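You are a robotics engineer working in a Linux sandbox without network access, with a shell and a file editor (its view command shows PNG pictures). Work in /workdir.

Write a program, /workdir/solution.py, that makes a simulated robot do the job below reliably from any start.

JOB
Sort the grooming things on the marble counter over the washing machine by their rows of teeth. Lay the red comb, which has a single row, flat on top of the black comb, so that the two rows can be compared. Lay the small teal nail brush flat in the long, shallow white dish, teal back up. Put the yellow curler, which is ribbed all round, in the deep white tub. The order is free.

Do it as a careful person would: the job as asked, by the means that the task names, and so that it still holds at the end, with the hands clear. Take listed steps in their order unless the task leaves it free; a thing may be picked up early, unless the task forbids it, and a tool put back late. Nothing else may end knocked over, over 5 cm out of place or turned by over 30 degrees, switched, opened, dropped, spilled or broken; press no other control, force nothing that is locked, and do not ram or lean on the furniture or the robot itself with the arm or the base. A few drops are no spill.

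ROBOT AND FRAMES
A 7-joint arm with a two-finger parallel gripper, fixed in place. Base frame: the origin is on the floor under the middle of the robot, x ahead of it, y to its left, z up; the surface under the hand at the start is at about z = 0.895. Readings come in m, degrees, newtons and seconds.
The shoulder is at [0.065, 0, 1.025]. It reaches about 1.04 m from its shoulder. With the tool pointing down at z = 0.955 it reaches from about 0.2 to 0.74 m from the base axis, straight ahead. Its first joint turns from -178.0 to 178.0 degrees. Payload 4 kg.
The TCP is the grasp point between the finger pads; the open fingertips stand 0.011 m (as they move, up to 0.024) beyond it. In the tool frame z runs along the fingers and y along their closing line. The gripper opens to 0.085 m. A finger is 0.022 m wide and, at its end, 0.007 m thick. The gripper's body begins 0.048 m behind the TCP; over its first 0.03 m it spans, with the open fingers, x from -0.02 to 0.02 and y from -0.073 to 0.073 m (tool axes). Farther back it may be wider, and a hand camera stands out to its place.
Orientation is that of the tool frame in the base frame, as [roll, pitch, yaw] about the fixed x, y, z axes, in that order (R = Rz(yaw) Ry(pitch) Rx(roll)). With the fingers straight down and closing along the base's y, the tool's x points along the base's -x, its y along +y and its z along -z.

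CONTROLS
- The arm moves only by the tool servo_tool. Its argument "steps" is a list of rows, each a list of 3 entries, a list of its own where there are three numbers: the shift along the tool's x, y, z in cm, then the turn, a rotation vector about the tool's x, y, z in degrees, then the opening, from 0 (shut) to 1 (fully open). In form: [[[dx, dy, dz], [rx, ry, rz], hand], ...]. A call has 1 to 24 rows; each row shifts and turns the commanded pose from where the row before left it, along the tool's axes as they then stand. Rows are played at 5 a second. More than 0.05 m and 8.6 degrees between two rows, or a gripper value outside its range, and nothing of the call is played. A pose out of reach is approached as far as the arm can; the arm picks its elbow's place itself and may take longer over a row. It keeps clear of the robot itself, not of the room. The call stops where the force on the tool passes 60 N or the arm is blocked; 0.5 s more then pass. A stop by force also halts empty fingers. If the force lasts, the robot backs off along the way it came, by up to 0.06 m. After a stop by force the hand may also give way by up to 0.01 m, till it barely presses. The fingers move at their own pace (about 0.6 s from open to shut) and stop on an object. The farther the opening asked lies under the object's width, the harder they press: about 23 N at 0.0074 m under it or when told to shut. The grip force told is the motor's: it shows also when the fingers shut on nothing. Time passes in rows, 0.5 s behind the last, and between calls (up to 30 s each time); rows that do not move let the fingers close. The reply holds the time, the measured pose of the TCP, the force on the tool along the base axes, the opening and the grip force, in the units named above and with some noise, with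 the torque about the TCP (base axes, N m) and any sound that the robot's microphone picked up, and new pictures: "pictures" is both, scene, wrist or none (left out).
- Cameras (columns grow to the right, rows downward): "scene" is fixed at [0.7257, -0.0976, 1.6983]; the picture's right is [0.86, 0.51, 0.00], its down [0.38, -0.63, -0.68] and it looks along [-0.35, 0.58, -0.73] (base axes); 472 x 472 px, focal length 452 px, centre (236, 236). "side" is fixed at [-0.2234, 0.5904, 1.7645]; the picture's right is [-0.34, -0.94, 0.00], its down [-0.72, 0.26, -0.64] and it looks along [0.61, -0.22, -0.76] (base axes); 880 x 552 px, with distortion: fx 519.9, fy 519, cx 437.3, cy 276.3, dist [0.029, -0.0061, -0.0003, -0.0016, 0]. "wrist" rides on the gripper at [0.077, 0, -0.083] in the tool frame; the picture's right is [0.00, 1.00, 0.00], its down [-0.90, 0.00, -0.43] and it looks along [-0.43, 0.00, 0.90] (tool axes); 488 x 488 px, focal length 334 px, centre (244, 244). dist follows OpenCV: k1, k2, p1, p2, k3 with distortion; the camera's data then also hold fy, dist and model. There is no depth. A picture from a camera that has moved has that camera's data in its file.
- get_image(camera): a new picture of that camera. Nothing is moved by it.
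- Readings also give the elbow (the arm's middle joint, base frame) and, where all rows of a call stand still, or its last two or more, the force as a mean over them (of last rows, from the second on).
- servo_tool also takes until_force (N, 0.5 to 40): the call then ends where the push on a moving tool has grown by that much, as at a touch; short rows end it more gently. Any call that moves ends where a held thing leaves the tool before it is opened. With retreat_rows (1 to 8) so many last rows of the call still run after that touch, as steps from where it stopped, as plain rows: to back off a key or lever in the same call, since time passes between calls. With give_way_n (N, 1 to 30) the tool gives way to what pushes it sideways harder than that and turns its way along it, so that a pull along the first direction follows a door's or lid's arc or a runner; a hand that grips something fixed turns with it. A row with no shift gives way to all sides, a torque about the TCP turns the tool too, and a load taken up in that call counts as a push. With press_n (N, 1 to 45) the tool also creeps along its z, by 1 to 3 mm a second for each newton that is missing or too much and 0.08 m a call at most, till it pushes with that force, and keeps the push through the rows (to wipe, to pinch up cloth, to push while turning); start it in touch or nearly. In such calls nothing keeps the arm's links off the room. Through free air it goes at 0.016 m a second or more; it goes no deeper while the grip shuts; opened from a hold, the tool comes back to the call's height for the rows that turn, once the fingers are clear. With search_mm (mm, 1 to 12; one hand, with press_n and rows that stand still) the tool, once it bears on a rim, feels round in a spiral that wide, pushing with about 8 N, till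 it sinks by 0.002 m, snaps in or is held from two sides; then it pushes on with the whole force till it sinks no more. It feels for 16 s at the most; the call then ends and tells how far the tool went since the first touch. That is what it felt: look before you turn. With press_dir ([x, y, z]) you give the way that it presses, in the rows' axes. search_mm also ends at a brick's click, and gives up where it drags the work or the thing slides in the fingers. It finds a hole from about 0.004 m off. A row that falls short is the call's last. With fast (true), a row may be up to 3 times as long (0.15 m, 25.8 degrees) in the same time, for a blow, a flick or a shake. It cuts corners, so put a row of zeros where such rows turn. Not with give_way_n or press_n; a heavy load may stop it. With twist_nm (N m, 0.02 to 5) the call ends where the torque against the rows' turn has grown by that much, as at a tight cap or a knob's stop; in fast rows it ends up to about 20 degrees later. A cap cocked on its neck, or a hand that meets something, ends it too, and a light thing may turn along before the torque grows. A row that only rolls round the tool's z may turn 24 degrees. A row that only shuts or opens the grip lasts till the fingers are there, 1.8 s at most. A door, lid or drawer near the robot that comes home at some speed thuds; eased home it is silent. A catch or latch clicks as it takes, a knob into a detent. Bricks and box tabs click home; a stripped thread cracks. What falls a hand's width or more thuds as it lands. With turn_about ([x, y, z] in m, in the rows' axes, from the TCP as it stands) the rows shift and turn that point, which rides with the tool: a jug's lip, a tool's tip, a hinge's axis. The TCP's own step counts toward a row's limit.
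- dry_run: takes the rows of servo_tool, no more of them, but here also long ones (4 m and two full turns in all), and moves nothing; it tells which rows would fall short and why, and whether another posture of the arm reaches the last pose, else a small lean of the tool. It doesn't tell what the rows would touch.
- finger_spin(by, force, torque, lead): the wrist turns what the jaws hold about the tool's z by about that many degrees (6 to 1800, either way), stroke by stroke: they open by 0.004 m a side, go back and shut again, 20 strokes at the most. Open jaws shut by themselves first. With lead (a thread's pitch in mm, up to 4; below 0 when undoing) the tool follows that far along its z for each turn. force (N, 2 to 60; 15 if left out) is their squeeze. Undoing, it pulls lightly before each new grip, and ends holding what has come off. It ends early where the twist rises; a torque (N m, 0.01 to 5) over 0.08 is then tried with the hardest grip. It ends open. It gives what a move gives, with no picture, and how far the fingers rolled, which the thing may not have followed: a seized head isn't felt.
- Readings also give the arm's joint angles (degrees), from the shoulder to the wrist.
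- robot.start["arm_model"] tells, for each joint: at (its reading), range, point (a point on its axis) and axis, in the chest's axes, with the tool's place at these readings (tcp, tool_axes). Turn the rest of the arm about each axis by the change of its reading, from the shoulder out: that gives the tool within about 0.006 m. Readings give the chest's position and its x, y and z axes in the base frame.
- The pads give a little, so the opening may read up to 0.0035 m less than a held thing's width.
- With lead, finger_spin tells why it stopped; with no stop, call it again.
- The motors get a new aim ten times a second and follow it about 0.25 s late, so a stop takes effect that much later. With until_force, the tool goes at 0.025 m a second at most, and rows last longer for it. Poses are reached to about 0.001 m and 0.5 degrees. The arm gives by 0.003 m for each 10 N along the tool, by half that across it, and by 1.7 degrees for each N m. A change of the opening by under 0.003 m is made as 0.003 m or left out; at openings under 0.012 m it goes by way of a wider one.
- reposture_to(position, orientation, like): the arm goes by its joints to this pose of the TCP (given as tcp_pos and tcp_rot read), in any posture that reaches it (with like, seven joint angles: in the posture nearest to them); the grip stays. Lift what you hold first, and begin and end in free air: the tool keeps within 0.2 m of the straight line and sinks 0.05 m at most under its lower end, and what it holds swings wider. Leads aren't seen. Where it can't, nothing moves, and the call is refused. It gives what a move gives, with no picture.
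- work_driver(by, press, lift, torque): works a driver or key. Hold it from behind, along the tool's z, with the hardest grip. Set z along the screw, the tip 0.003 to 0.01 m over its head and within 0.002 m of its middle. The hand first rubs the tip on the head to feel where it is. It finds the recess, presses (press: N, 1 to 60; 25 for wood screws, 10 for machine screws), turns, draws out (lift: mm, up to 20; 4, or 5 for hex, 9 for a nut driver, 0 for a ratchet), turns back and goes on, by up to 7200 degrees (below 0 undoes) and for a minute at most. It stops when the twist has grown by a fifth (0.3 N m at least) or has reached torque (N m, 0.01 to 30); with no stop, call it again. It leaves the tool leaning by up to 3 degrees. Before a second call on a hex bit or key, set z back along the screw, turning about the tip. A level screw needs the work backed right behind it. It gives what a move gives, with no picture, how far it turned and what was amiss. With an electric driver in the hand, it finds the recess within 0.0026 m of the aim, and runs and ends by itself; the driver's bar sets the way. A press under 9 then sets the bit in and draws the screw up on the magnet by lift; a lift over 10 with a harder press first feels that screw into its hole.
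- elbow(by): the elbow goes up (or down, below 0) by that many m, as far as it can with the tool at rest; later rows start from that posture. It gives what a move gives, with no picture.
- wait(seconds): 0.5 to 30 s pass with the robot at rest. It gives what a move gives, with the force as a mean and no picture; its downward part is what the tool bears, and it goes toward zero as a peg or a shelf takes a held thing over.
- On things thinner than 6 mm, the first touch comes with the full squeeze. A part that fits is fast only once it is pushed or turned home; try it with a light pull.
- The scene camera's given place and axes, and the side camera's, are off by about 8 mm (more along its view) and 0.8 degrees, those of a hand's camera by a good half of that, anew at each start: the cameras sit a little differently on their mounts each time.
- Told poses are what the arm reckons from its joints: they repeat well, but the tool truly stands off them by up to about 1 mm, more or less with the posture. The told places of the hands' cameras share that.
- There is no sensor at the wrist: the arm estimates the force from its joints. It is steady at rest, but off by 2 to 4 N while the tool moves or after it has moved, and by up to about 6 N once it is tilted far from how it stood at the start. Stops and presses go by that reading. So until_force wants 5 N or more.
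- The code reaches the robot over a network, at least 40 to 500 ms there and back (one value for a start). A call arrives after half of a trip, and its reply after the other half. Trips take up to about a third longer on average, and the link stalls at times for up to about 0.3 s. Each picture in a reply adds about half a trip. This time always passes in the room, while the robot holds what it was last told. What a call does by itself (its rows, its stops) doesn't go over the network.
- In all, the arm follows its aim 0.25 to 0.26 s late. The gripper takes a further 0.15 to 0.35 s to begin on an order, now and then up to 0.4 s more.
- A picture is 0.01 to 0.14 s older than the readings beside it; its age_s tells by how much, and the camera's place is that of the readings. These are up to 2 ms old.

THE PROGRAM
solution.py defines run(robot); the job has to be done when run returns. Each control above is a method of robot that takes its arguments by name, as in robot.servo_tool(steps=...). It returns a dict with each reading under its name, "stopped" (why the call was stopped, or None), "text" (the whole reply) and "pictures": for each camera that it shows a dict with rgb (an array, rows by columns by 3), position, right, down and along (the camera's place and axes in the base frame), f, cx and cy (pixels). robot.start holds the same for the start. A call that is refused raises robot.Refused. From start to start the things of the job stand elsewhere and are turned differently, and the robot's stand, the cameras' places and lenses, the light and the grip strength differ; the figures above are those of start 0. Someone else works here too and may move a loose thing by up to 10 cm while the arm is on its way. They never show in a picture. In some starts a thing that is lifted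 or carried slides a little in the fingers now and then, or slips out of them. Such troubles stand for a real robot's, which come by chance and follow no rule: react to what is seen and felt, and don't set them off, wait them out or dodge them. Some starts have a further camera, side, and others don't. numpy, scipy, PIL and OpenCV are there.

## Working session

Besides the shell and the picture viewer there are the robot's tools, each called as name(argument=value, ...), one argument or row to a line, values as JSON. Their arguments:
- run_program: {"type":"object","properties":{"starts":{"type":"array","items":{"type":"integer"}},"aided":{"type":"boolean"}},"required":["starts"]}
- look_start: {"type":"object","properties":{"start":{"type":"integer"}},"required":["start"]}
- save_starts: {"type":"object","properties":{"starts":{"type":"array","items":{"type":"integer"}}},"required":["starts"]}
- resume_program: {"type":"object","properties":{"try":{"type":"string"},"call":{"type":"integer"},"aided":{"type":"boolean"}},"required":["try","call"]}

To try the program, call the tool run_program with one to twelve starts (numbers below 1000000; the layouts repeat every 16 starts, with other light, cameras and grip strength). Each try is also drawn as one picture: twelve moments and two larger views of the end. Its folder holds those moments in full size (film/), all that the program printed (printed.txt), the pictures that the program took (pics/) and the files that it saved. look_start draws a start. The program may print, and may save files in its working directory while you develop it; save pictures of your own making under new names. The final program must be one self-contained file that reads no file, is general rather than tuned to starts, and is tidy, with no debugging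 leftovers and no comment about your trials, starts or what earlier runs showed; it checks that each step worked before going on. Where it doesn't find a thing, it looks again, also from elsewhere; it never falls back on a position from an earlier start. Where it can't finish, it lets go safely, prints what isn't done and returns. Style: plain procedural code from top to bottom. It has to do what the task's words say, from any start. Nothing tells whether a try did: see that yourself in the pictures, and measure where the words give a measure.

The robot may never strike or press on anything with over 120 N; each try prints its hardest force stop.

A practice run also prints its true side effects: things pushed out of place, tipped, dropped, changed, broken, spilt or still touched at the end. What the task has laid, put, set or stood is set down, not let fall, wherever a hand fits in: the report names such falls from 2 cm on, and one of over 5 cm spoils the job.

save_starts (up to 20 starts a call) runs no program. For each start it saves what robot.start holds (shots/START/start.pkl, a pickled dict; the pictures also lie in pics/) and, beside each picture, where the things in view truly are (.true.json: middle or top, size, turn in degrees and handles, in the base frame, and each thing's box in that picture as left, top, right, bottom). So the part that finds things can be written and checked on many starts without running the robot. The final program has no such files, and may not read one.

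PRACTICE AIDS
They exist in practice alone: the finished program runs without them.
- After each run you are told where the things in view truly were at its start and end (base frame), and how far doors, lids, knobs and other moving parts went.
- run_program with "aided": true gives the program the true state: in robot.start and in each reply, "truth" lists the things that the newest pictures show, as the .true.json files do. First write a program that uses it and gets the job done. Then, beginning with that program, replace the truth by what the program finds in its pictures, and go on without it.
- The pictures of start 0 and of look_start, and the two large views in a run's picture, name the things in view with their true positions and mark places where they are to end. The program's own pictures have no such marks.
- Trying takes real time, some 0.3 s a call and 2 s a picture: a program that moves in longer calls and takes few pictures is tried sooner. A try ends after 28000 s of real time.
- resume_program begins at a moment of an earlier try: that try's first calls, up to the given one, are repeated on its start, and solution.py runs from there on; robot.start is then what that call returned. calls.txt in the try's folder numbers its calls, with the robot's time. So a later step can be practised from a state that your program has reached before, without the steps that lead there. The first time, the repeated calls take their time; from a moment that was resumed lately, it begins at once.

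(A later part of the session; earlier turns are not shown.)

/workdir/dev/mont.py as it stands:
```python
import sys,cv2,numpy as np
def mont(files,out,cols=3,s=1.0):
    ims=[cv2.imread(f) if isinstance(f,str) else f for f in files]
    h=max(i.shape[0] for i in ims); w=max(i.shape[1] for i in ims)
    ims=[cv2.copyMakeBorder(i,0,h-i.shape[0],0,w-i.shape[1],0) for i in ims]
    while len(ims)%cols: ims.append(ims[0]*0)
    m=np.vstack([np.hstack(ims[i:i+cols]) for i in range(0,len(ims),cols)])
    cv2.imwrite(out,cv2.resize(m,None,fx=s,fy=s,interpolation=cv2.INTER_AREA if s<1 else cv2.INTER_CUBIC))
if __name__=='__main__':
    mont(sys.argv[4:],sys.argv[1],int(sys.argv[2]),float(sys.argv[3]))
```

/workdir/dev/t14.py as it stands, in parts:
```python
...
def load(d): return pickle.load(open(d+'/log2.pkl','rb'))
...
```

run_program(
  starts=[22,67,92],
  aided=true,
)

```text
start 22: the program ran to its end; ended at 716 s after 315 calls; force stops 0; side effects: none; picture: runs/025_start22/film.png
truly, at the start (base frame, m): comb middle [0.342, 0.244, 0.897], turned -53.0 degrees; comb middle [0.559, 0.297, 0.897], turned -69.0 degrees; bench nail brush middle [0.182, 0.431, 0.911], turned -31.0 degrees; wax disc dish top [0.238, 0.521, 0.899], turned 151.0 degrees; hair curler middle [0.44, 0.13, 0.925], turned -103.0 degrees; white plastic tub top [0.728, 0.405, 0.899], turned -45.0 degrees; cotton wool ball middle [0.355, 0.459, 0.902]; washing machine programme dial middle [0.304, 0.225, 0.757], turned to 0.0 degrees (shut 0.0, open 270.0)
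truly, at the end (base frame, m): comb middle [0.52, 0.285, 0.901], turned -64.0 degrees; comb middle [0.519, 0.281, 0.897], turned -64.0 degrees; bench nail brush middle [0.182, 0.431, 0.911], turned -31.0 degrees; wax disc dish top [0.238, 0.521, 0.899], turned 151.0 degrees; hair curler middle [0.44, 0.13, 0.925], turned -103.0 degrees; white plastic tub top [0.728, 0.405, 0.899], turned -45.0 degrees; white plastic tub middle [0.728, 0.405, 0.934], turned -45.0 degrees; cotton wool ball middle [0.355, 0.459, 0.902]; hair curler middle [0.756, 0.433, 0.929], turned -45.0 degrees; washing machine programme dial middle [0.304, 0.225, 0.757], turned to 0.0 degrees (shut 0.0, open 270.0); manicure case middle [0.823, 0.486, 0.971], turned -45.0 degrees; wax disc dish middle [0.238, 0.521, 0.901], turned 151.0 degrees
truly, parts that move: washing machine programme dial turns from 0 (shut) to 270 (open) degrees: 0 at the start, 0 to 0 on the way, 0 at the end; right woven basket lid turns from 0 (shut) to 92 (open) degrees: -0 at the start, -0 to -0 on the way, -0 at the end; towel radiator return valve turns from 0 (shut) to 180 (open) degrees: 180 at the start, 180 to 180 on the way, 180 at the end; dotted shoe rack clear flap turns from 0 (shut) to 170 (open) degrees: -0 at the start, -0 to -0 on the way, -0 at the end
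   misplace Setback the red comb slipped out of the fingers
(0.02, 0, 0) [[0.56, 0.297, 0.897, -70.0], [0.567, 0.28, 0.901, -69.0]] -> [[0.56, 0.297, 0.897, -70.0], [0.561, 0.299, 0.901, -69.0]] True
(0, 0.003, 8) [[0.561, 0.298, 0.897, -70.0], [0.563, 0.3, 0.901, -62.0]] -> [[0.563, 0.299, 0.897, -70.0], [0.564, 0.299, 0.901, -69.0]] True
   job Setback the red comb slipped out of the fingers
   job Setback the fingers didn't get hold of the red comb
(0.005, 0, 25) [[0.565, 0.3, 0.897, -69.0], [0.566, 0.295, 0.901, -45.0]] -> [[0.52, 0.282, 0.897, -64.0], [0.52, 0.283, 0.901, -65.0]] True
   job Setback the red comb slipped out of the fingers
(0, -0.008, -15) [[0.52, 0.282, 0.897, -64.0], [0.512, 0.279, 0.901, -80.0]] -> [[0.52, 0.282, 0.897, -64.0], [0.518, 0.28, 0.901, -63.0]] True
(0, 0.0105, 0) [[0.519, 0.281, 0.897, -64.0], [0.53, 0.286, 0.901, -65.0]] -> [[0.52, 0.282, 0.897, -64.0], [0.521, 0.282, 0.901, -64.0]] True
(-0.01, -0.004, -50) [[0.52, 0.282, 0.897, -64.0], [0.513, 0.289, 0.901, -114.0]] -> [[0.519, 0.281, 0.897, -64.0], [0.52, 0.285, 0.901, -64.0]] True

start 67: the program ran to its end; ended at 1035 s after 408 calls; force stops 0; side effects: none; picture: runs/025_start67/film.png
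truly, at the start (base frame, m): comb middle [0.311, 0.433, 0.897], turned 58.0 degrees; comb middle [0.458, 0.382, 0.897], turned -62.0 degrees; bench nail brush middle [0.178, 0.447, 0.911], turned -81.0 degrees; wax disc dish top [0.218, 0.673, 0.899], turned -45.0 degrees; hair curler middle [0.423, 0.255, 0.925], turned -1.0 degrees; white plastic tub top [0.725, 0.533, 0.899], turned -45.0 degrees; cotton wool ball middle [0.39, 0.494, 0.902]; washing machine programme dial middle [0.34, 0.261, 0.757], turned to 0.0 degrees (shut 0.0, open 270.0); washing machine half load key middle [0.175, 0.432, 0.768], slid to -0.0 (shut 0.0, open 0.004)
truly, at the end (base frame, m): comb middle [0.422, 0.363, 0.901], turned -62.0 degrees; comb middle [0.42, 0.368, 0.897], turned -61.0 degrees; bench nail brush middle [0.178, 0.447, 0.911], turned -81.0 degrees; wax disc dish top [0.218, 0.673, 0.899], turned -45.0 degrees; hair curler middle [0.422, 0.25, 0.925], turned 2.0 degrees; white plastic tub top [0.725, 0.533, 0.899], turned -45.0 degrees; cotton wool ball middle [0.39, 0.494, 0.902]; white plastic tub middle [0.725, 0.533, 0.934], turned -45.0 degrees; wax disc dish middle [0.218, 0.673, 0.901], turned -45.0 degrees; hair curler middle [0.754, 0.562, 0.929], turned -45.0 degrees; right woven basket middle [0.482, 0.805, 1.02], turned -45.0 degrees; light blue cleaning cloth middle [0.471, 0.781, 1.171], its own corners [[0.446, 0.789, 1.155], [0.521, 0.73, 1.157], [0.563, 0.794, 1.155], [0.384, 0.873, 1.158]], 41% lying open
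truly, parts that move: washing machine programme dial turns from 0 (shut) to 270 (open) degrees: 0 at the start, 0 to 0 on the way, 0 at the end; washing machine half load key slides from 0 (shut) to 4 (open) mm: -0 at the start, -0 to -0 on the way, -0 at the end; right woven basket lid turns from 0 (shut) to 92 (open) degrees: -0 at the start, -0 to -0 on the way, -0 at the end; towel radiator return valve turns from 0 (shut) to 180 (open) degrees: 180 at the start, 180 to 180 on the way, 180 at the end; washing machine door turns from 0 (shut) to 125 (open) degrees: 0 at the start, 0 to 0 on the way, 0 at the end
(0.02, 0, 0) [[0.459, 0.382, 0.897, -62.0], [0.469, 0.364, 0.901, -62.0]] -> [[0.459, 0.382, 0.897, -62.0], [0.46, 0.382, 0.901, -62.0]] True
(0, 0.003, 8) [[0.459, 0.382, 0.897, -62.0], [0.462, 0.384, 0.901, -54.0]] -> [[0.459, 0.382, 0.897, -62.0], [0.46, 0.382, 0.901, -62.0]] True
(0.005, 0, 25) [[0.46, 0.383, 0.897, -62.0], [0.462, 0.378, 0.901, -37.0]] -> [[0.459, 0.382, 0.897, -62.0], [0.459, 0.382, 0.901, -62.0]] True
(0, -0.008, -15) [[0.459, 0.382, 0.897, -62.0], [0.452, 0.377, 0.901, -78.0]] -> [[0.459, 0.382, 0.897, -62.0], [0.459, 0.382, 0.901, -63.0]] True
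   job Setback the red comb slipped out of the fingers
   job Setback the red comb slipped out of the fingers
(0, 0.0105, 0) [[0.459, 0.382, 0.897, -62.0], [0.469, 0.387, 0.901, -62.0]] -> [[0.46, 0.382, 0.897, -62.0], [0.462, 0.383, 0.901, 118.0]] True
   job Setback the red comb slipped out of the fingers
   job Setback the fingers didn't get hold of the red comb
   job Setback the arm fell short of its aim
   job Setback the red comb slipped out of the fingers
(-0.01, -0.004, -50) [[0.461, 0.383, 0.897, -62.0], [0.453, 0.39, 0.901, 68.0]] -> [[0.42, 0.368, 0.897, -61.0], [0.422, 0.363, 0.901, -62.0]] True

start 92: the program ran to its end; ended at 1245 s after 578 calls; force stops 0; side effects: none; picture: runs/025_start92/film.png
truly, at the start (base frame, m): comb middle [0.317, 0.335, 0.897], turned -45.0 degrees; comb middle [0.421, 0.363, 0.897], turned -4.0 degrees; bench nail brush middle [0.16, 0.448, 0.911], turned 159.0 degrees; wax disc dish top [0.235, 0.556, 0.899], turned 136.0 degrees; hair curler middle [0.293, 0.266, 0.925], turned -163.0 degrees; cotton wool ball middle [0.355, 0.459, 0.902]; washing machine programme dial middle [0.304, 0.225, 0.757], turned to 0.0 degrees (shut 0.0, open 270.0)
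truly, at the end (base frame, m): comb middle [0.424, 0.363, 0.901], turned -4.0 degrees; comb middle [0.422, 0.363, 0.897], turned -4.0 degrees; bench nail brush middle [0.16, 0.448, 0.911], turned 159.0 degrees; wax disc dish top [0.235, 0.556, 0.899], turned 136.0 degrees; hair curler middle [0.286, 0.258, 0.925], turned -160.0 degrees; cotton wool ball middle [0.355, 0.459, 0.902]; wax disc dish middle [0.235, 0.556, 0.901], turned 136.0 degrees; washing machine programme dial middle [0.304, 0.225, 0.757], turned to 0.0 degrees (shut 0.0, open 270.0); white plastic tub middle [0.725, 0.463, 0.934], turned -45.0 degrees; hair curler middle [0.753, 0.492, 0.929], turned -45.0 degrees; washing machine half load key middle [0.139, 0.396, 0.768], slid to -0.0 (shut 0.0, open 0.004); washing machine power key middle [0.111, 0.425, 0.768], slid to -0.0 (shut 0.0, open 0.004); right woven basket middle [0.447, 0.77, 1.02], turned -45.0 degrees; light blue cleaning cloth middle [0.436, 0.746, 1.171], its own corners [[0.411, 0.754, 1.155], [0.486, 0.695, 1.157], [0.528, 0.758, 1.155], [0.348, 0.837, 1.158]], 41% lying open; right woven basket lid middle [0.445, 0.768, 1.15], turned to -0.0 degrees (shut 0.0, open 92.0); manicure case middle [0.82, 0.545, 0.971], turned -45.0 degrees
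truly, parts that move: washing machine programme dial turns from 0 (shut) to 270 (open) degrees: 0 at the start, 0 to 0 on the way, 0 at the end; right woven basket lid turns from 0 (shut) to 92 (open) degrees: -0 at the start, -0 to -0 on the way, -0 at the end; towel radiator return valve turns from 0 (shut) to 180 (open) degrees: 180 at the start, 180 to 180 on the way, 180 at the end; washing machine half load key slides from 0 (shut) to 4 (open) mm: -0 at the start, -0 to -0 on the way, -0 at the end; washing machine power key slides from 0 (shut) to 4 (open) mm: -0 at the start, -0 to -0 on the way, -0 at the end; washing machine soap drawer slides from 0 (shut) to 150 (open) mm: 0 at the start, 0 to 0 on the way, 0 at the end; washing machine door turns from 0 (shut) to 125 (open) degrees: 0 at the start, 0 to 0 on the way, 0 at the end
   first Setback something is in the way under the hand
   first Setback something is in the way under the hand
   first Setback something is in the way under the hand
   first Setback something is in the way under the hand
   first Setback something is in the way under the hand
   misplace Setback something is in the way under the hand
   misplace Setback something is in the way under the hand
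   misplace Setback something is in the way under the hand
   misplace Setback something is in the way under the hand
   misplace Setback something is in the way under the hand
   job Setback something is in the way under the hand
   job Setback something is in the way under the hand
   job Setback the red comb slipped out of the fingers
   job Setback the red comb slipped out of the fingers
(0.02, 0, 0) [[0.317, 0.335, 0.897, -45.0], [0.421, 0.363, 0.897, -4.0]] -> [[0.422, 0.363, 0.897, -4.0], [0.421, 0.362, 0.901, -4.0]] True
(0, 0.003, 8) [[0.422, 0.363, 0.897, -4.0], [0.422, 0.366, 0.901, 4.0]] -> [[0.422, 0.363, 0.897, -4.0], [0.424, 0.363, 0.901, -4.0]] True
(0.005, 0, 25) [[0.422, 0.362, 0.897, -4.0], [0.43, 0.364, 0.901, 21.0]] -> [[0.422, 0.362, 0.897, -4.0], [0.421, 0.362, 0.901, -4.0]] True
(0, -0.008, -15) [[0.422, 0.362, 0.897, -4.0], [0.42, 0.354, 0.901, -18.0]] -> [[0.422, 0.362, 0.897, -4.0], [0.422, 0.363, 0.901, -5.0]] True
(0, 0.0105, 0) [[0.422, 0.362, 0.897, -4.0], [0.425, 0.373, 0.901, -4.0]] -> [[0.422, 0.362, 0.897, -4.0], [0.423, 0.363, 0.901, -4.0]] True
(-0.01, -0.004, -50) [[0.423, 0.363, 0.897, -4.0], [0.412, 0.358, 0.901, -55.0]] -> [[0.422, 0.363, 0.897, -4.0], [0.424, 0.363, 0.901, -4.0]] True
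```

```bash
cd /workdir; n=$(grep -n "PRINT (0, 0.003" runs/025_start22/trace.txt | cut -d: -f1); m=$(grep -n "PRINT (0.005, 0, 25" runs/025_start22/trace.txt | cut -d: -f1); sed -n "${n},${m}p" runs/025_start22/trace.txt | grep -v "survey\|-> tub\|-> dish\|-> purple\|-> curler\|-> brush\|elbow" | sed 's/J\[[^]]*\]//; s/_retry>//; s/<lambda>>//' | cut -c1-170
```

```text
PRINT (0, 0.003, 8) [[0.561, 0.298, 0.897, -70.0], [0.563, 0.3, 0.901, -62.0]] -> [[0.563, 0.299, 0.897, -70.0], [0.564, 0.299, 0.901, -69.0]] True
t270 misplace>inspect>travel n4 [0.5676 0.2999 1.0087] rel120 tilt-0 gap0.0851  F[0.6, 1.4, -0.4] PIC51 
    -> red comb [0.5665 0.2994] yaw-69.9 roll0 m0.77 s1.00 0.3s
t274 misplace>take>close_in>travel n11 [0.5593 0.3179 1.0226] rel78 tilt0 gap0.0851  F[0.8, 1.3, -0.2] PIC52 
    -> red comb [0.5653 0.299 ] yaw-69.8 roll0 m0.76 s1.00 0.3s
t277 misplace>take>close_in>lower n12 [0.5588 0.3181 0.9715] rel77 tilt0 gap0.0439  F[0.4, 1.7, 0.6] PIC53 
    -> red comb [0.5652 0.299 ] yaw-69.9 roll0 m0.74 s1.00 0.3s
t278 misplace>take>close_in n2 [0.5577 0.3171 0.973 ] rel78 tilt0 gap0.0439  F[1.8, 0.8, -0.4]  
t281 misplace>take>close_in>lower n12 [0.5592 0.3176 0.922 ] rel78 tilt0 gap0.0439  F[0.5, -0.1, -0.2] PIC54 
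    -> red comb [0.5649 0.2989] yaw-69.2 roll0 m0.63 s1.00 0.3s
t283 misplace>take>set_gap n3 [0.5593 0.3181 0.9229] rel77 tilt-0 gap0.0301  F[0.7, -0.6, 2.1] PIC55 
    -> in hand [ 0.8 -5.1 -0.5]
t286 misplace>carry n10 [0.5521 0.3078 0.9463] rel103 tilt0 gap0.0301  F[0.2, 0.8, -2.4]  
t287 misplace>set_down>lower n4 [0.5518 0.3078 0.933 ] rel103 tilt0 gap0.0301  F[0.4, -0.5, 0.5]  
t291 misplace>set_down>lower n15 [0.5526 0.3086 0.9239] rel103 tilt-0 gap0.0301  F[1.5, -0.4, 2.6]  stopped in row 15: the force on the tool changed by as much 
t293 misplace>set_down>release>set_gap n3 [0.5526 0.3086 0.9239] rel103 tilt-0 gap0.0380  F[1.4, -0.6, 1.5]  
t295 misplace>set_down>release>rise n7 [0.553  0.3081 1.0039] rel103 tilt-0 gap0.0380  F[2.7, 0.0, -1.1]  
t298 misplace>inspect>travel n11 [0.5314 0.274  1.0163] rel150 tilt-0 gap0.0851  F[0.1, -0.6, 0.2] PIC56 
    -> red comb [0.5694 0.2972] yaw-45.6 roll0 m0.66 s1.00 0.3s
t300 comb_job>inspect>travel n4 [0.5346 0.2772 1.0086] rel150 tilt0 gap0.0851  F[0.7, 1.1, 1.1] PIC57 
    -> red comb [0.5694 0.2972] yaw-45.5 roll0 m0.66 s1.00 0.3s
t306 comb_job>take>close_in>travel n14 [0.5626 0.3049 1.0238] rel104 tilt0 gap0.0851  F[0.7, -0.6, -1.7] PIC58 
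    -> red comb [0.5679 0.2957] yaw-45.2 roll0 m0.65 s1.00 0.3s
t309 comb_job>take>close_in>lower n12 [0.5613 0.3035 0.9715] rel104 tilt0 gap0.0439  F[-0.1, 1.0, -0.6] PIC59 
    -> red comb [0.5683 0.2946] yaw-45.3 roll0 m0.63 s1.00 0.3s
t310 comb_job>take>close_in n2 [0.561  0.3014 0.9728] rel103 tilt0 gap0.0439  F[-0.2, 1.1, -1.6]  
t313 comb_job>take>close_in>lower n12 [0.5611 0.3015 0.9216] rel104 tilt-0 gap0.0439  F[2.5, 0.9, 1.5] PIC60 
    -> red comb [0.5684 0.2947] yaw-45.1 roll0 m0.58 s1.00 0.3s
t315 comb_job>take>set_gap n3 [0.5614 0.3016 0.923 ] rel104 tilt-0 gap0.0301  F[2.7, 1.5, 3.4] PIC61 
    -> in hand [-0.4 -4.5 -0. ]
t317 comb_job>carry n10 [0.5265 0.2938 0.95  ] rel84 tilt0 gap0.0000  F[1.0, 0.0, 0.2] PIC62 stopped in row 7: the held thing left the tool; the commande
PRINT    job Setback the red comb slipped out of the fingers
t319 let_go>release>set_gap n3 [0.5265 0.2935 0.9499] rel84 tilt0 gap0.0079  F[0.2, 0.2, 0.0]  
t321 let_go>release>rise n7 [0.5264 0.2938 1.0298] rel84 tilt0 gap0.0079  F[1.8, 1.5, -1.0]  
    -> red comb [0.5469 0.2901] yaw-51.4 roll0 m0.69 s4.39 1.9s
t361 comb_job>inspect>travel n14 [0.5123 0.27   1.0087] rel0 tilt0 gap0.0851  F[-0.2, 0.0, 1.5] PIC69 
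    -> red comb [0.5445 0.2876] yaw-53.1 roll0 m0.74 s1.00 0.3s
t368 comb_job>slide_clear>travel n23 [0.5707 0.2962 0.945 ] rel97 tilt-0 gap0.0000  F[-1.1, 0.4, -1.0]  
t371 comb_job>slide_clear>lower n12 [0.5702 0.2973 0.925 ] rel97 tilt0 gap0.0000  F[1.2, 1.6, 0.2]  
t374 comb_job>slide_clear n11 [0.5344 0.2845 0.9261] rel96 tilt0 gap0.0000  F[3.0, 0.9, 3.3]  
t376 comb_job>slide_clear>lower n14 [0.5347 0.2852 0.923 ] rel96 tilt0 gap0.0000  F[2.1, -0.1, 3.0]  stopped in row 7: the force on the tool changed by as much a
t378 comb_job>slide_clear n10 [0.5126 0.2759 0.9231] rel96 tilt-0 gap0.0000  F[4.3, 1.1, 7.5]  
t380 comb_job>slide_clear>rise n4 [0.5113 0.2758 0.9489] rel96 tilt0 gap0.0000  F[0.4, 1.4, -0.7]  
t384 comb_job>slide_clear>inspect>travel n13 [0.5445 0.2874 1.0088] rel60 tilt-0 gap0.0851  F[1.7, -0.5, 0.8] PIC70 
    -> red comb [0.4921 0.2652] yaw-59.6 roll0 m0.70 s1.00 0.3s
t386 comb_job>take>close_in>travel n9 [0.4815 0.283  1.0199] rel87 tilt0 gap0.0851  F[3.4, 0.8, -0.4] PIC71 
    -> red comb [0.4926 0.268 ] yaw-59.2 roll0 m0.72 s1.00 0.3s
t390 comb_job>take>close_in>lower n12 [0.483  0.2855 0.9685] rel86 tilt0 gap0.0445  F[0.8, 0.7, -0.1] PIC72 
    -> red comb [0.4924 0.2667] yaw-59.4 roll0 m0.65 s1.00 0.3s
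t391 comb_job>take>close_in n2 [0.4823 0.2837 0.9699] rel87 tilt0 gap0.0445  F[0.4, 0.3, -0.6]  
t394 comb_job>take>close_in>lower n11 [0.4821 0.2839 0.9235] rel87 tilt0 gap0.0445  F[0.0, 1.7, 0.0] PIC73 
    -> red comb [0.4927 0.2669] yaw-59.8 roll0 m0.65 s1.00 0.3s
t396 comb_job>take>lower n15 [0.4825 0.2841 0.921 ] rel87 tilt-0 gap0.0445  F[-0.2, 1.3, 0.7]  stopped in row 8: the force on the tool changed by as much a
t397 comb_job>take n2 [0.4813 0.2833 0.9221] rel87 tilt0 gap0.0445  F[-0.2, 1.6, -2.0]  
t403 comb_job>take>set_gap n3 [0.4824 0.2836 0.9231] rel87 tilt0 gap0.0000  F[1.0, 2.1, 2.5] PIC74 
PRINT    job Setback the fingers didn't get hold of the red comb
t405 let_go>release>set_gap n3 [0.4819 0.2835 0.9235] rel87 tilt0 gap0.0079  F[0.3, 0.8, 2.1]  
t407 let_go>release>rise n7 [0.4819 0.2834 1.0031] rel87 tilt0 gap0.0079  F[1.7, -1.2, -1.0]  
    -> red comb [0.4846 0.2644] yaw-58.9 roll0 m0.71 s4.28 1.8s
    -> black comb [0.5199 0.283 ] yaw-64.5 roll0 m0.71 s3.98 1.8s
t455 comb_job>inspect>travel n17 [0.4848 0.2638 1.0095] rel-0 tilt0 gap0.0851  F[1.6, 0.8, 0.1] PIC81 
    -> red comb [0.4837 0.2637] yaw-59.0 roll0 m0.84 s1.00 0.3s
t463 comb_job>slide_clear>travel n22 [0.5085 0.2755 0.9451] rel90 tilt-0 gap0.0000  F[2.0, 0.5, -0.9]  
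t466 comb_job>slide_clear>lower n12 [0.5079 0.2755 0.9244] rel90 tilt0 gap0.0000  F[-0.7, 1.0, 0.8]  
t468 comb_job>slide_clear n8 [0.4844 0.2627 0.9245] rel89 tilt-0 gap0.0000  F[2.4, 2.0, -1.2]  
t470 comb_job>slide_clear>lower n12 [0.4843 0.2629 0.9232] rel89 tilt-0 gap0.0000  F[1.5, 2.2, 0.6]  stopped in row 6: the force on the tool changed by as much a
t472 comb_job>slide_clear n10 [0.4634 0.2541 0.9233] rel89 tilt0 gap0.0000  F[3.4, 1.9, 5.6]  
t474 comb_job>slide_clear>rise n4 [0.4616 0.2522 0.9489] rel89 tilt0 gap0.0000  F[0.0, 1.5, -0.9]  
t478 comb_job>slide_clear>inspect>travel n11 [0.4835 0.264  1.0087] rel60 tilt0 gap0.0848  F[1.2, 1.5, 1.5] PIC82 
    -> red comb [0.4631 0.2544] yaw-59.1 roll0 m0.84 s1.00 0.3s
t481 comb_job>take>close_in>travel n9 [0.4426 0.2886 1.0194] rel84 tilt-0 gap0.0848  F[0.4, 0.5, 1.2] PIC83 
    -> red comb [0.4628 0.2555] yaw-59.1 roll0 m0.82 s1.00 0.3s
t484 comb_job>take>close_in>lower n12 [0.4418 0.2893 0.9685] rel84 tilt-0 gap0.0445  F[0.6, 1.4, 0.7] PIC84 
    -> red comb [0.4631 0.2545] yaw-59.2 roll0 m0.91 s1.00 0.3s
t486 comb_job>take>close_in n2 [0.4427 0.2895 0.9688] rel84 tilt-0 gap0.0445  F[0.5, 1.6, 0.2]  
t488 comb_job>take>close_in>lower n10 [0.4438 0.2886 0.9245] rel84 tilt-0 gap0.0445  F[2.7, 0.6, 1.0] PIC85 
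    -> red comb [0.4628 0.2549] yaw-59.0 roll0 m0.81 s0.98 0.3s
t492 comb_job>take>lower n16 [0.4426 0.2895 0.9173] rel84 tilt0 gap0.0445  F[1.7, -0.6, 0.9]  stopped in row 12: the force on the tool changed by as much 
t493 comb_job>take n2 [0.4425 0.2883 0.9196] rel84 tilt-0 gap0.0445  F[0.2, -0.3, -0.8]  
t494 comb_job>take>set_gap n3 [0.4424 0.2883 0.9195] rel84 tilt-0 gap0.0301  F[0.1, -0.4, -0.7] PIC86 
    -> in hand [ 0.5 -0.9  2.3]
t496 comb_job>carry n5 [0.4574 0.2969 0.9472] rel79 tilt-0 gap0.0301  F[1.3, -0.5, -1.4] PIC87 
    -> black comb [0.5198 0.2825] yaw-65.0 roll0 m0.75 s0.44 0.3s
    -> in hand [-0.7 -0.5 -2. ]
t498 comb_job>carry n6 [0.5027 0.3191 0.9434] rel80 tilt0 gap0.0301  F[-1.0, 0.5, -0.6]  
t500 comb_job>set_down>lower n4 [0.5034 0.3173 0.9296] rel79 tilt0 gap0.0301  F[-0.4, -0.1, 0.5]  
t503 comb_job>set_down>lower n15 [0.5036 0.3189 0.9232] rel79 tilt-0 gap0.0301  F[0.0, 0.4, 1.9]  stopped in row 12: the force on the tool changed by as much 
t504 comb_job>set_down>release>set_gap n3 [0.5035 0.3189 0.9232] rel79 tilt-0 gap0.0380  F[0.0, 0.2, 1.0]  
t506 comb_job>set_down>release>rise n7 [0.5033 0.3187 1.0027] rel79 tilt-0 gap0.0380  F[0.9, -0.2, -0.8]  
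t508 comb_job>inspect>travel n7 [0.5194 0.2826 1.0169] rel60 tilt0 gap0.0851  F[0.6, 0.4, -1.6] PIC88 
    -> red comb [0.5207 0.2829] yaw-65.4 roll0 m0.73 s1.00 0.3s
PRINT (0.005, 0, 25) [[0.565, 0.3, 0.897, -69.0], [0.566, 0.295, 0.901, -45.0]] -> [[0.52, 0.282, 0.897, -64.0], [0.52, 0.283, 0.901, -65.0]] True
```

```bash
cd /workdir; cat > dev/pics.py <<'E'
import sys,pickle,cv2
sys.path.insert(0,'/workdir/dev')
from mont import mont
R=pickle.load(open(f'/workdir/runs/{sys.argv[1]}/log2.pkl','rb'))[0]
ims=[]
for k in map(int,sys.argv[2:]):
    im=R[k]['pictures']['wrist']['rgb'][...,::-1].copy(); cv2.putText(im,str(k),(5,25),0,0.9,(255,0,0),2); ims.append(im)
mont(ims,'/tmp/m.png',4,0.7)
E
python dev/pics.py 025_start22 57 60 61 62 69 70 73 74;  n=$(grep -n "PRINT (0, 0.0105" runs/025_start67/trace.txt | cut -d: -f1); m=$(grep -n "PRINT (-0.01" runs/025_start67/trace.txt | cut -d: -f1); sed -n "${n},${m}p" runs/025_start67/trace.txt | grep -v "survey\|-> tub\|-> dish\|-> purple\|-> curler\|-> brush\|elbow\|misplace" | sed 's/J\[[^]]*\]//; s/_retry>//; s/<lambda>>//; s/comb_job>//' | cut -c1-150
```

```text
PRINT (0, 0.0105, 0) [[0.459, 0.382, 0.897, -62.0], [0.469, 0.387, 0.901, -62.0]] -> [[0.46, 0.382, 0.897, -62.0], [0.462, 0.383, 0.901, 118.0]] True
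    -> red comb [0.4629 0.3832] yaw-62.6 roll0 m0.62 s1.00 0.3s
    -> red comb [0.4629 0.3832] yaw-62.6 roll0 m0.63 s1.00 0.3s
    -> red comb [0.4627 0.3831] yaw-62.5 roll0 m0.63 s1.00 0.3s
    -> red comb [0.4611 0.3843] yaw-63.1 roll0 m0.57 s1.00 0.3s
    -> in hand [-0.  -6.1  1.3]
    -> red comb [0.4531 0.389 ] yaw-112.0 roll0 m0.67 s1.00 0.3s
t640 inspect>travel n4 [0.453  0.3884 1.0092] rel30 tilt-0 gap0.0851  F[0.9, 2.4, -1.0] PIC111 
    -> red comb [0.4531 0.389 ] yaw-112.1 roll0 m0.68 s1.00 0.3s
t642 take>close_in>travel n4 [0.4567 0.3987 1.0222] rel23 tilt0 gap0.0851  F[0.1, 0.5, -1.8] PIC112 
    -> red comb [0.4528 0.3891] yaw-112.1 roll0 m0.67 s1.00 0.3s
t645 take>close_in>lower n11 [0.457  0.3988 0.9723] rel23 tilt0 gap0.0441  F[1.5, -1.1, -1.9] PIC113 
    -> red comb [0.4532 0.389 ] yaw-112.2 roll0 m0.70 s1.00 0.3s
t647 take>close_in n2 [0.4572 0.3988 0.9723] rel22 tilt-0 gap0.0441  F[0.9, -0.4, -0.4]  
t650 take>close_in>lower n11 [0.4563 0.3979 0.9224] rel23 tilt-0 gap0.0441  F[0.7, 0.7, -0.3] PIC114 
    -> red comb [0.4531 0.389 ] yaw-112.1 roll0 m0.67 s1.00 0.3s
t652 take>set_gap n3 [0.4564 0.3977 0.9226] rel23 tilt-0 gap0.0301  F[0.7, 0.6, -0.2] PIC115 
    -> in hand [ 1.2 -4.6  0.2]
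t655 carry n19 [0.4221 0.3735 0.9946] rel61 tilt0 gap0.0000  F[0.0, 0.8, -2.3]  stopped in row 12: the held thing left the tool; the command
PRINT    job Setback the red comb slipped out of the fingers
t657 let_go>release>set_gap n3 [0.4222 0.3734 0.9945] rel61 tilt0 gap0.0080  F[-0.1, 0.7, -2.2]  
t659 let_go>release>rise n7 [0.4217 0.373  1.0741] rel61 tilt0 gap0.0080  F[0.8, 0.1, -2.7]  
    -> red comb [0.4485 0.3792] yaw109.7 roll0 m0.58 s5.40 1.8s
t702 inspect>travel n11 [0.4482 0.3788 1.0083] rel-60 tilt0 gap0.0851  F[1.3, -0.9, 0.5] PIC122 
    -> red comb [0.4468 0.3786] yaw109.1 roll0 m0.73 s1.00 0.3s
t709 slide_clear>travel n25 [0.4706 0.3915 0.9444] rel66 tilt0 gap0.0000  F[0.3, 0.3, -1.7]  
t712 slide_clear>lower n11 [0.47   0.3916 0.9248] rel66 tilt0 gap0.0000  F[2.4, 0.0, 0.2]  
t715 slide_clear n13 [0.4307 0.3704 0.9256] rel64 tilt0 gap0.0000  F[0.1, 1.5, -0.7]  
t717 slide_clear>lower n13 [0.4308 0.3702 0.9254] rel64 tilt0 gap0.0000  F[1.0, 0.7, -1.3]  stopped in row 6: the force on the tool changed by as much
t720 slide_clear n10 [0.4111 0.3603 0.9229] rel63 tilt0 gap0.0000  F[5.2, 1.7, 7.4]  
t721 slide_clear>rise n4 [0.4085 0.3594 0.9478] rel63 tilt-0 gap0.0000  F[-0.2, 0.9, -2.5]  
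t724 slide_clear>inspect>travel n7 [0.4476 0.378  1.0088] rel61 tilt-0 gap0.0847  F[0.3, -0.3, -0.3] PIC123 
    -> red comb [0.3914 0.3509] yaw117.3 roll0 m0.85 s1.00 0.3s
t726 take>close_in>travel n5 [0.3911 0.3523 1.019 ] rel70 tilt0 gap0.0847  F[3.2, 0.5, -3.0] PIC124 
    -> red comb [0.392  0.3512] yaw117.1 roll0 m0.67 s1.00 0.3s
t729 take>close_in>lower n11 [0.3915 0.3514 0.9689] rel71 tilt0 gap0.0437  F[0.6, -0.1, -0.7] PIC125 
    -> red comb [0.3915 0.351 ] yaw117.4 roll0 m0.81 s1.00 0.3s
t731 take>close_in n2 [0.3912 0.3501 0.9693] rel71 tilt0 gap0.0441  F[0.8, 0.6, -1.8]  
t734 take>close_in>lower n11 [0.3916 0.3514 0.9246] rel71 tilt0 gap0.0441  F[1.9, 0.4, -1.3] PIC126 
    -> red comb [0.3914 0.3509] yaw117.4 roll0 m0.80 s1.00 0.3s
t737 take>lower n16 [0.3921 0.3512 0.9206] rel71 tilt0 gap0.0441  F[0.6, -1.4, -0.2]  stopped in row 8: the force on the tool changed by as much a
t738 take n2 [0.3916 0.3512 0.922 ] rel71 tilt-0 gap0.0441  F[0.8, -1.5, -1.7]  
t740 take>set_gap n3 [0.3917 0.3516 0.9227] rel71 tilt-0 gap0.0000  F[1.3, -0.7, -1.2] PIC127 
PRINT    job Setback the fingers didn't get hold of the red comb
t742 let_go>release>set_gap n3 [0.3914 0.3515 0.9231] rel71 tilt-0 gap0.0080  F[1.7, 0.9, -0.8]  
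t744 let_go>release>rise n7 [0.3913 0.3513 1.0025] rel71 tilt0 gap0.0080  F[0.8, -1.4, -1.1]  
    -> red comb [0.3922 0.3513] yaw117.4 roll0 m0.66 s5.37 1.8s
    -> black comb None 1.8s
t790 inspect>travel n8 [0.461  0.3822 1.0078] rel-90 tilt-0 gap0.0851  F[0.0, 0.1, -1.5] PIC134 
    -> black comb [0.4216 0.3628] yaw-61.8 roll0 m0.75 s0.68 0.3s
t792 inspect>travel n6 [0.3916 0.3517 1.0095] rel-90 tilt0 gap0.0851  F[2.0, 0.0, -1.8] PIC135 
    -> red comb [0.3921 0.3512] yaw117.2 roll0 m0.74 s1.00 0.3s
t805 slide_clear>travel n31 [0.4167 0.3639 0.9448] rel72 tilt-0 gap0.0000  F[2.1, -0.4, -0.3]  
t808 slide_clear>lower n12 [0.4158 0.3633 0.9247] rel72 tilt-0 gap0.0000  F[0.5, -0.1, -0.8]  
t811 slide_clear n9 [0.3904 0.3511 0.9252] rel71 tilt0 gap0.0000  F[0.9, -0.3, -0.4]  
t813 slide_clear>lower n13 [0.3911 0.3502 0.9229] rel71 tilt0 gap0.0000  F[1.0, 1.0, 1.6]  stopped in row 7: the force on the tool changed by as much 
t816 slide_clear n10 [0.3712 0.3405 0.9225] rel70 tilt0 gap0.0000  F[4.6, 1.9, 6.5]  
t818 slide_clear>rise n4 [0.3686 0.3387 0.9473] rel69 tilt-0 gap0.0000  F[2.7, -0.1, -1.1]  
t820 slide_clear>inspect>travel n7 [0.3924 0.3516 1.0088] rel60 tilt-0 gap0.0851  F[1.7, 0.1, -0.9] PIC136 
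    -> red comb [0.372  0.3412] yaw117.4 roll0 m0.88 s1.00 0.3s
t822 take>close_in>travel n5 [0.3625 0.3594 1.0197] rel68 tilt0 gap0.0851  F[0.3, -0.5, -1.4] PIC137 
    -> red comb [0.3721 0.3413] yaw117.4 roll0 m0.78 s1.00 0.3s
t826 take>close_in>lower n12 [0.3628 0.3594 0.9682] rel68 tilt0 gap0.0444  F[2.6, 1.6, -1.2] PIC138 
    -> red comb [0.3722 0.3413] yaw117.5 roll0 m0.89 s1.00 0.3s
t827 take>close_in n2 [0.363  0.3594 0.9697] rel68 tilt0 gap0.0444  F[0.6, 1.8, -1.2]  
t830 take>close_in>lower n11 [0.3629 0.3587 0.9241] rel68 tilt0 gap0.0444  F[0.3, -0.4, -2.4] PIC139 
    -> red comb [0.3722 0.3413] yaw117.4 roll0 m0.86 s1.00 0.3s
t834 take>lower n15 [0.3631 0.3586 0.9167] rel68 tilt0 gap0.0444  F[2.5, -1.5, -1.1]  stopped in row 12: the force on the tool changed by as much 
t835 take n2 [0.3623 0.3596 0.9188] rel67 tilt0 gap0.0444  F[2.3, -0.8, -0.8]  
t837 take>set_gap n3 [0.3623 0.3595 0.9185] rel67 tilt0 gap0.0301  F[2.1, -0.9, -0.7] PIC140 
    -> in hand [-0.1 -1.4  1. ]
t848 carry n34 [0.3888 0.3205 0.9549] rel-106 tilt-0 gap0.0301  F[0.8, -1.5, 14.8] PIC141 
PRINT    job Setback the arm fell short of its aim
t857 let_go n30 [0.3619 0.3591 0.9258] rel67 tilt-0 gap0.0301  F[1.1, -0.5, 2.0]  
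t859 let_go>lower n7 [0.3617 0.359  0.9184] rel68 tilt-0 gap0.0301  F[0.4, -0.8, -0.1]  stopped in row 7: the force on the tool changed by as much a
t861 let_go>release>set_gap n3 [0.3617 0.3591 0.9184] rel68 tilt-0 gap0.0381  F[0.4, -0.8, -0.8]  
t863 let_go>release>rise n7 [0.362  0.3588 0.9985] rel68 tilt-0 gap0.0381  F[1.8, -0.9, -0.8]  
    -> red comb [0.3712 0.3408] yaw117.3 roll0 m0.64 s4.78 1.8s
    -> black comb [0.4218 0.3629] yaw-61.6 roll0 m0.62 s5.45 1.9s
t909 inspect>travel n13 [0.4217 0.363  1.0092] rel-30 tilt0 gap0.0851  F[0.4, -0.8, 0.4] PIC148 
    -> black comb [0.4215 0.3639] yaw-61.7 roll0 m0.73 s1.00 0.3s
t912 inspect>travel n5 [0.3714 0.3396 1.0092] rel-30 tilt0 gap0.0851  F[1.0, 0.8, -2.0] PIC149 
    -> red comb [0.3712 0.3408] yaw117.2 roll0 m0.89 s1.00 0.3s
t921 take>close_in>travel n20 [0.3711 0.342  1.0185] rel70 tilt-0 gap0.0851  F[2.0, 0.3, -0.1] PIC150 
    -> red comb [0.3713 0.3409] yaw117.3 roll0 m0.79 s1.00 0.3s
t924 take>close_in>lower n11 [0.3715 0.341  0.9698] rel70 tilt-0 gap0.0448  F[-0.4, -2.3, -2.0] PIC151 
    -> red comb [0.3715 0.341 ] yaw117.3 roll0 m0.89 s1.00 0.3s
t926 take>close_in n2 [0.3715 0.3409 0.9692] rel70 tilt0 gap0.0448  F[1.2, -0.8, -0.9]  
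t929 take>close_in>lower n10 [0.3719 0.3411 0.9245] rel70 tilt-0 gap0.0448  F[-0.3, -0.2, -1.4] PIC152 
    -> red comb [0.3715 0.3409] yaw117.3 roll0 m0.85 s1.00 0.3s
t932 take>lower n16 [0.3725 0.3415 0.9167] rel70 tilt0 gap0.0444  F[1.0, -1.7, -0.1]  stopped in row 12: the force on the tool changed by as much 
t934 take n2 [0.3714 0.3404 0.919 ] rel70 tilt0 gap0.0448  F[1.2, -0.5, -1.5]  
t935 take>set_gap n3 [0.3714 0.3404 0.9187] rel70 tilt0 gap0.0301  F[1.3, -0.6, -1.5] PIC153 
    -> in hand [-0.6 -1.3  0.4]
t937 carry n37 [0.3711 0.3402 0.9901] rel70 tilt0 gap0.0000  F[0.5, -0.6, -2.4]  stopped in row 5: the held thing left the tool; the commande
PRINT    job Setback the red comb slipped out of the fingers
t939 let_go>release>set_gap n3 [0.3712 0.34   0.99  ] rel70 tilt0 gap0.0080  F[0.3, -1.1, -1.5]  
t941 let_go>release>rise n7 [0.3713 0.3401 1.0701] rel70 tilt0 gap0.0080  F[-0.1, -0.6, -1.0]  
    -> red comb [0.3652 0.3388] yaw113.9 roll0 m0.67 s5.02 1.8s
    -> black comb [0.4218 0.3629] yaw-61.7 roll0 m0.65 s5.21 1.8s
t988 inspect>travel n11 [0.4213 0.364  1.0095] rel-30 tilt-0 gap0.0847  F[1.5, 1.3, -1.3] PIC160 
    -> black comb [0.4215 0.3639] yaw-61.7 roll0 m0.74 s1.00 0.3s
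t990 inspect>travel n5 [0.3649 0.3387 1.0093] rel-30 tilt-0 gap0.0847  F[1.2, 1.1, -1.2] PIC161 
    -> red comb [0.3648 0.3386] yaw113.9 roll0 m0.90 s1.00 0.3s
t996 take>close_in>travel n20 [0.3653 0.3389 1.0186] rel66 tilt-0 gap0.0847  F[-0.2, 0.5, -2.4] PIC162 
    -> red comb [0.3652 0.3388] yaw113.9 roll0 m0.85 s1.00 0.3s
t999 take>close_in>lower n11 [0.3657 0.3387 0.9702] rel66 tilt0 gap0.0437  F[0.5, -0.9, -1.6] PIC163 
    -> red comb [0.3652 0.3388] yaw114.0 roll0 m0.87 s1.00 0.3s
t1001 take>close_in n2 [0.3643 0.339  0.9694] rel66 tilt0 gap0.0437  F[0.6, 0.0, -0.8]  
t1004 take>close_in>lower n11 [0.3657 0.3384 0.9241] rel66 tilt0 gap0.0437  F[0.1, -0.3, -0.7] PIC164 
    -> red comb [0.3656 0.3389] yaw114.0 roll0 m0.83 s1.00 0.3s
t1008 take>lower n15 [0.3661 0.3382 0.917 ] rel67 tilt0 gap0.0437  F[0.5, 0.4, -1.1]  stopped in row 13: the force on the tool changed by as much 
t1009 take n2 [0.3654 0.3391 0.9192] rel66 tilt0 gap0.0437  F[1.7, -0.5, -1.7]  
t1010 take>set_gap n3 [0.3644 0.3389 0.9191] rel66 tilt-0 gap0.0301  F[-0.4, 0.0, -1.5] PIC165 
    -> in hand [-1.1 -1.3  0.9]
t1021 carry n34 [0.3786 0.3401 0.9488] rel-108 tilt-0 gap0.0301  F[0.5, 0.6, 6.8] PIC166 
    -> black comb [0.4212 0.3635] yaw-61.6 roll0 m0.74 s0.63 0.3s
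    -> in hand [-1.5  1.6 19.5]
t1024 carry n10 [0.422  0.3618 0.9426] rel-107 tilt-0 gap0.0301  F[0.8, -0.5, 0.2]  
t1026 set_down>lower n4 [0.4246 0.3573 0.9298] rel-106 tilt-12 gap0.0301  F[-0.9, 0.9, -2.8]  
t1028 set_down>lower n15 [0.4249 0.3579 0.9232] rel-106 tilt-12 gap0.0301  F[0.5, -0.6, 0.0]  stopped in row 11: the force on the tool changed by as m
t1030 set_down>release>set_gap n3 [0.4249 0.358  0.9233] rel-106 tilt-12 gap0.0381  F[0.6, -0.5, -0.9]  
t1032 set_down>release>rise n7 [0.4253 0.3585 1.0029] rel-106 tilt-12 gap0.0381  F[0.3, -0.8, -1.4]  
t1034 inspect>travel n6 [0.4214 0.364  1.0172] rel-90 tilt0 gap0.0851  F[1.0, 1.2, -0.9] PIC167 
    -> red comb [0.4214 0.3663] yaw-61.6 roll0 m0.76 s1.00 0.3s
PRINT (-0.01, -0.004, -50) [[0.461, 0.383, 0.897, -62.0], [0.453, 0.39, 0.901, 68.0]] -> [[0.42, 0.368, 0.897, -61.0], [0.422, 0.363, 0.901, -62.0]] T
```

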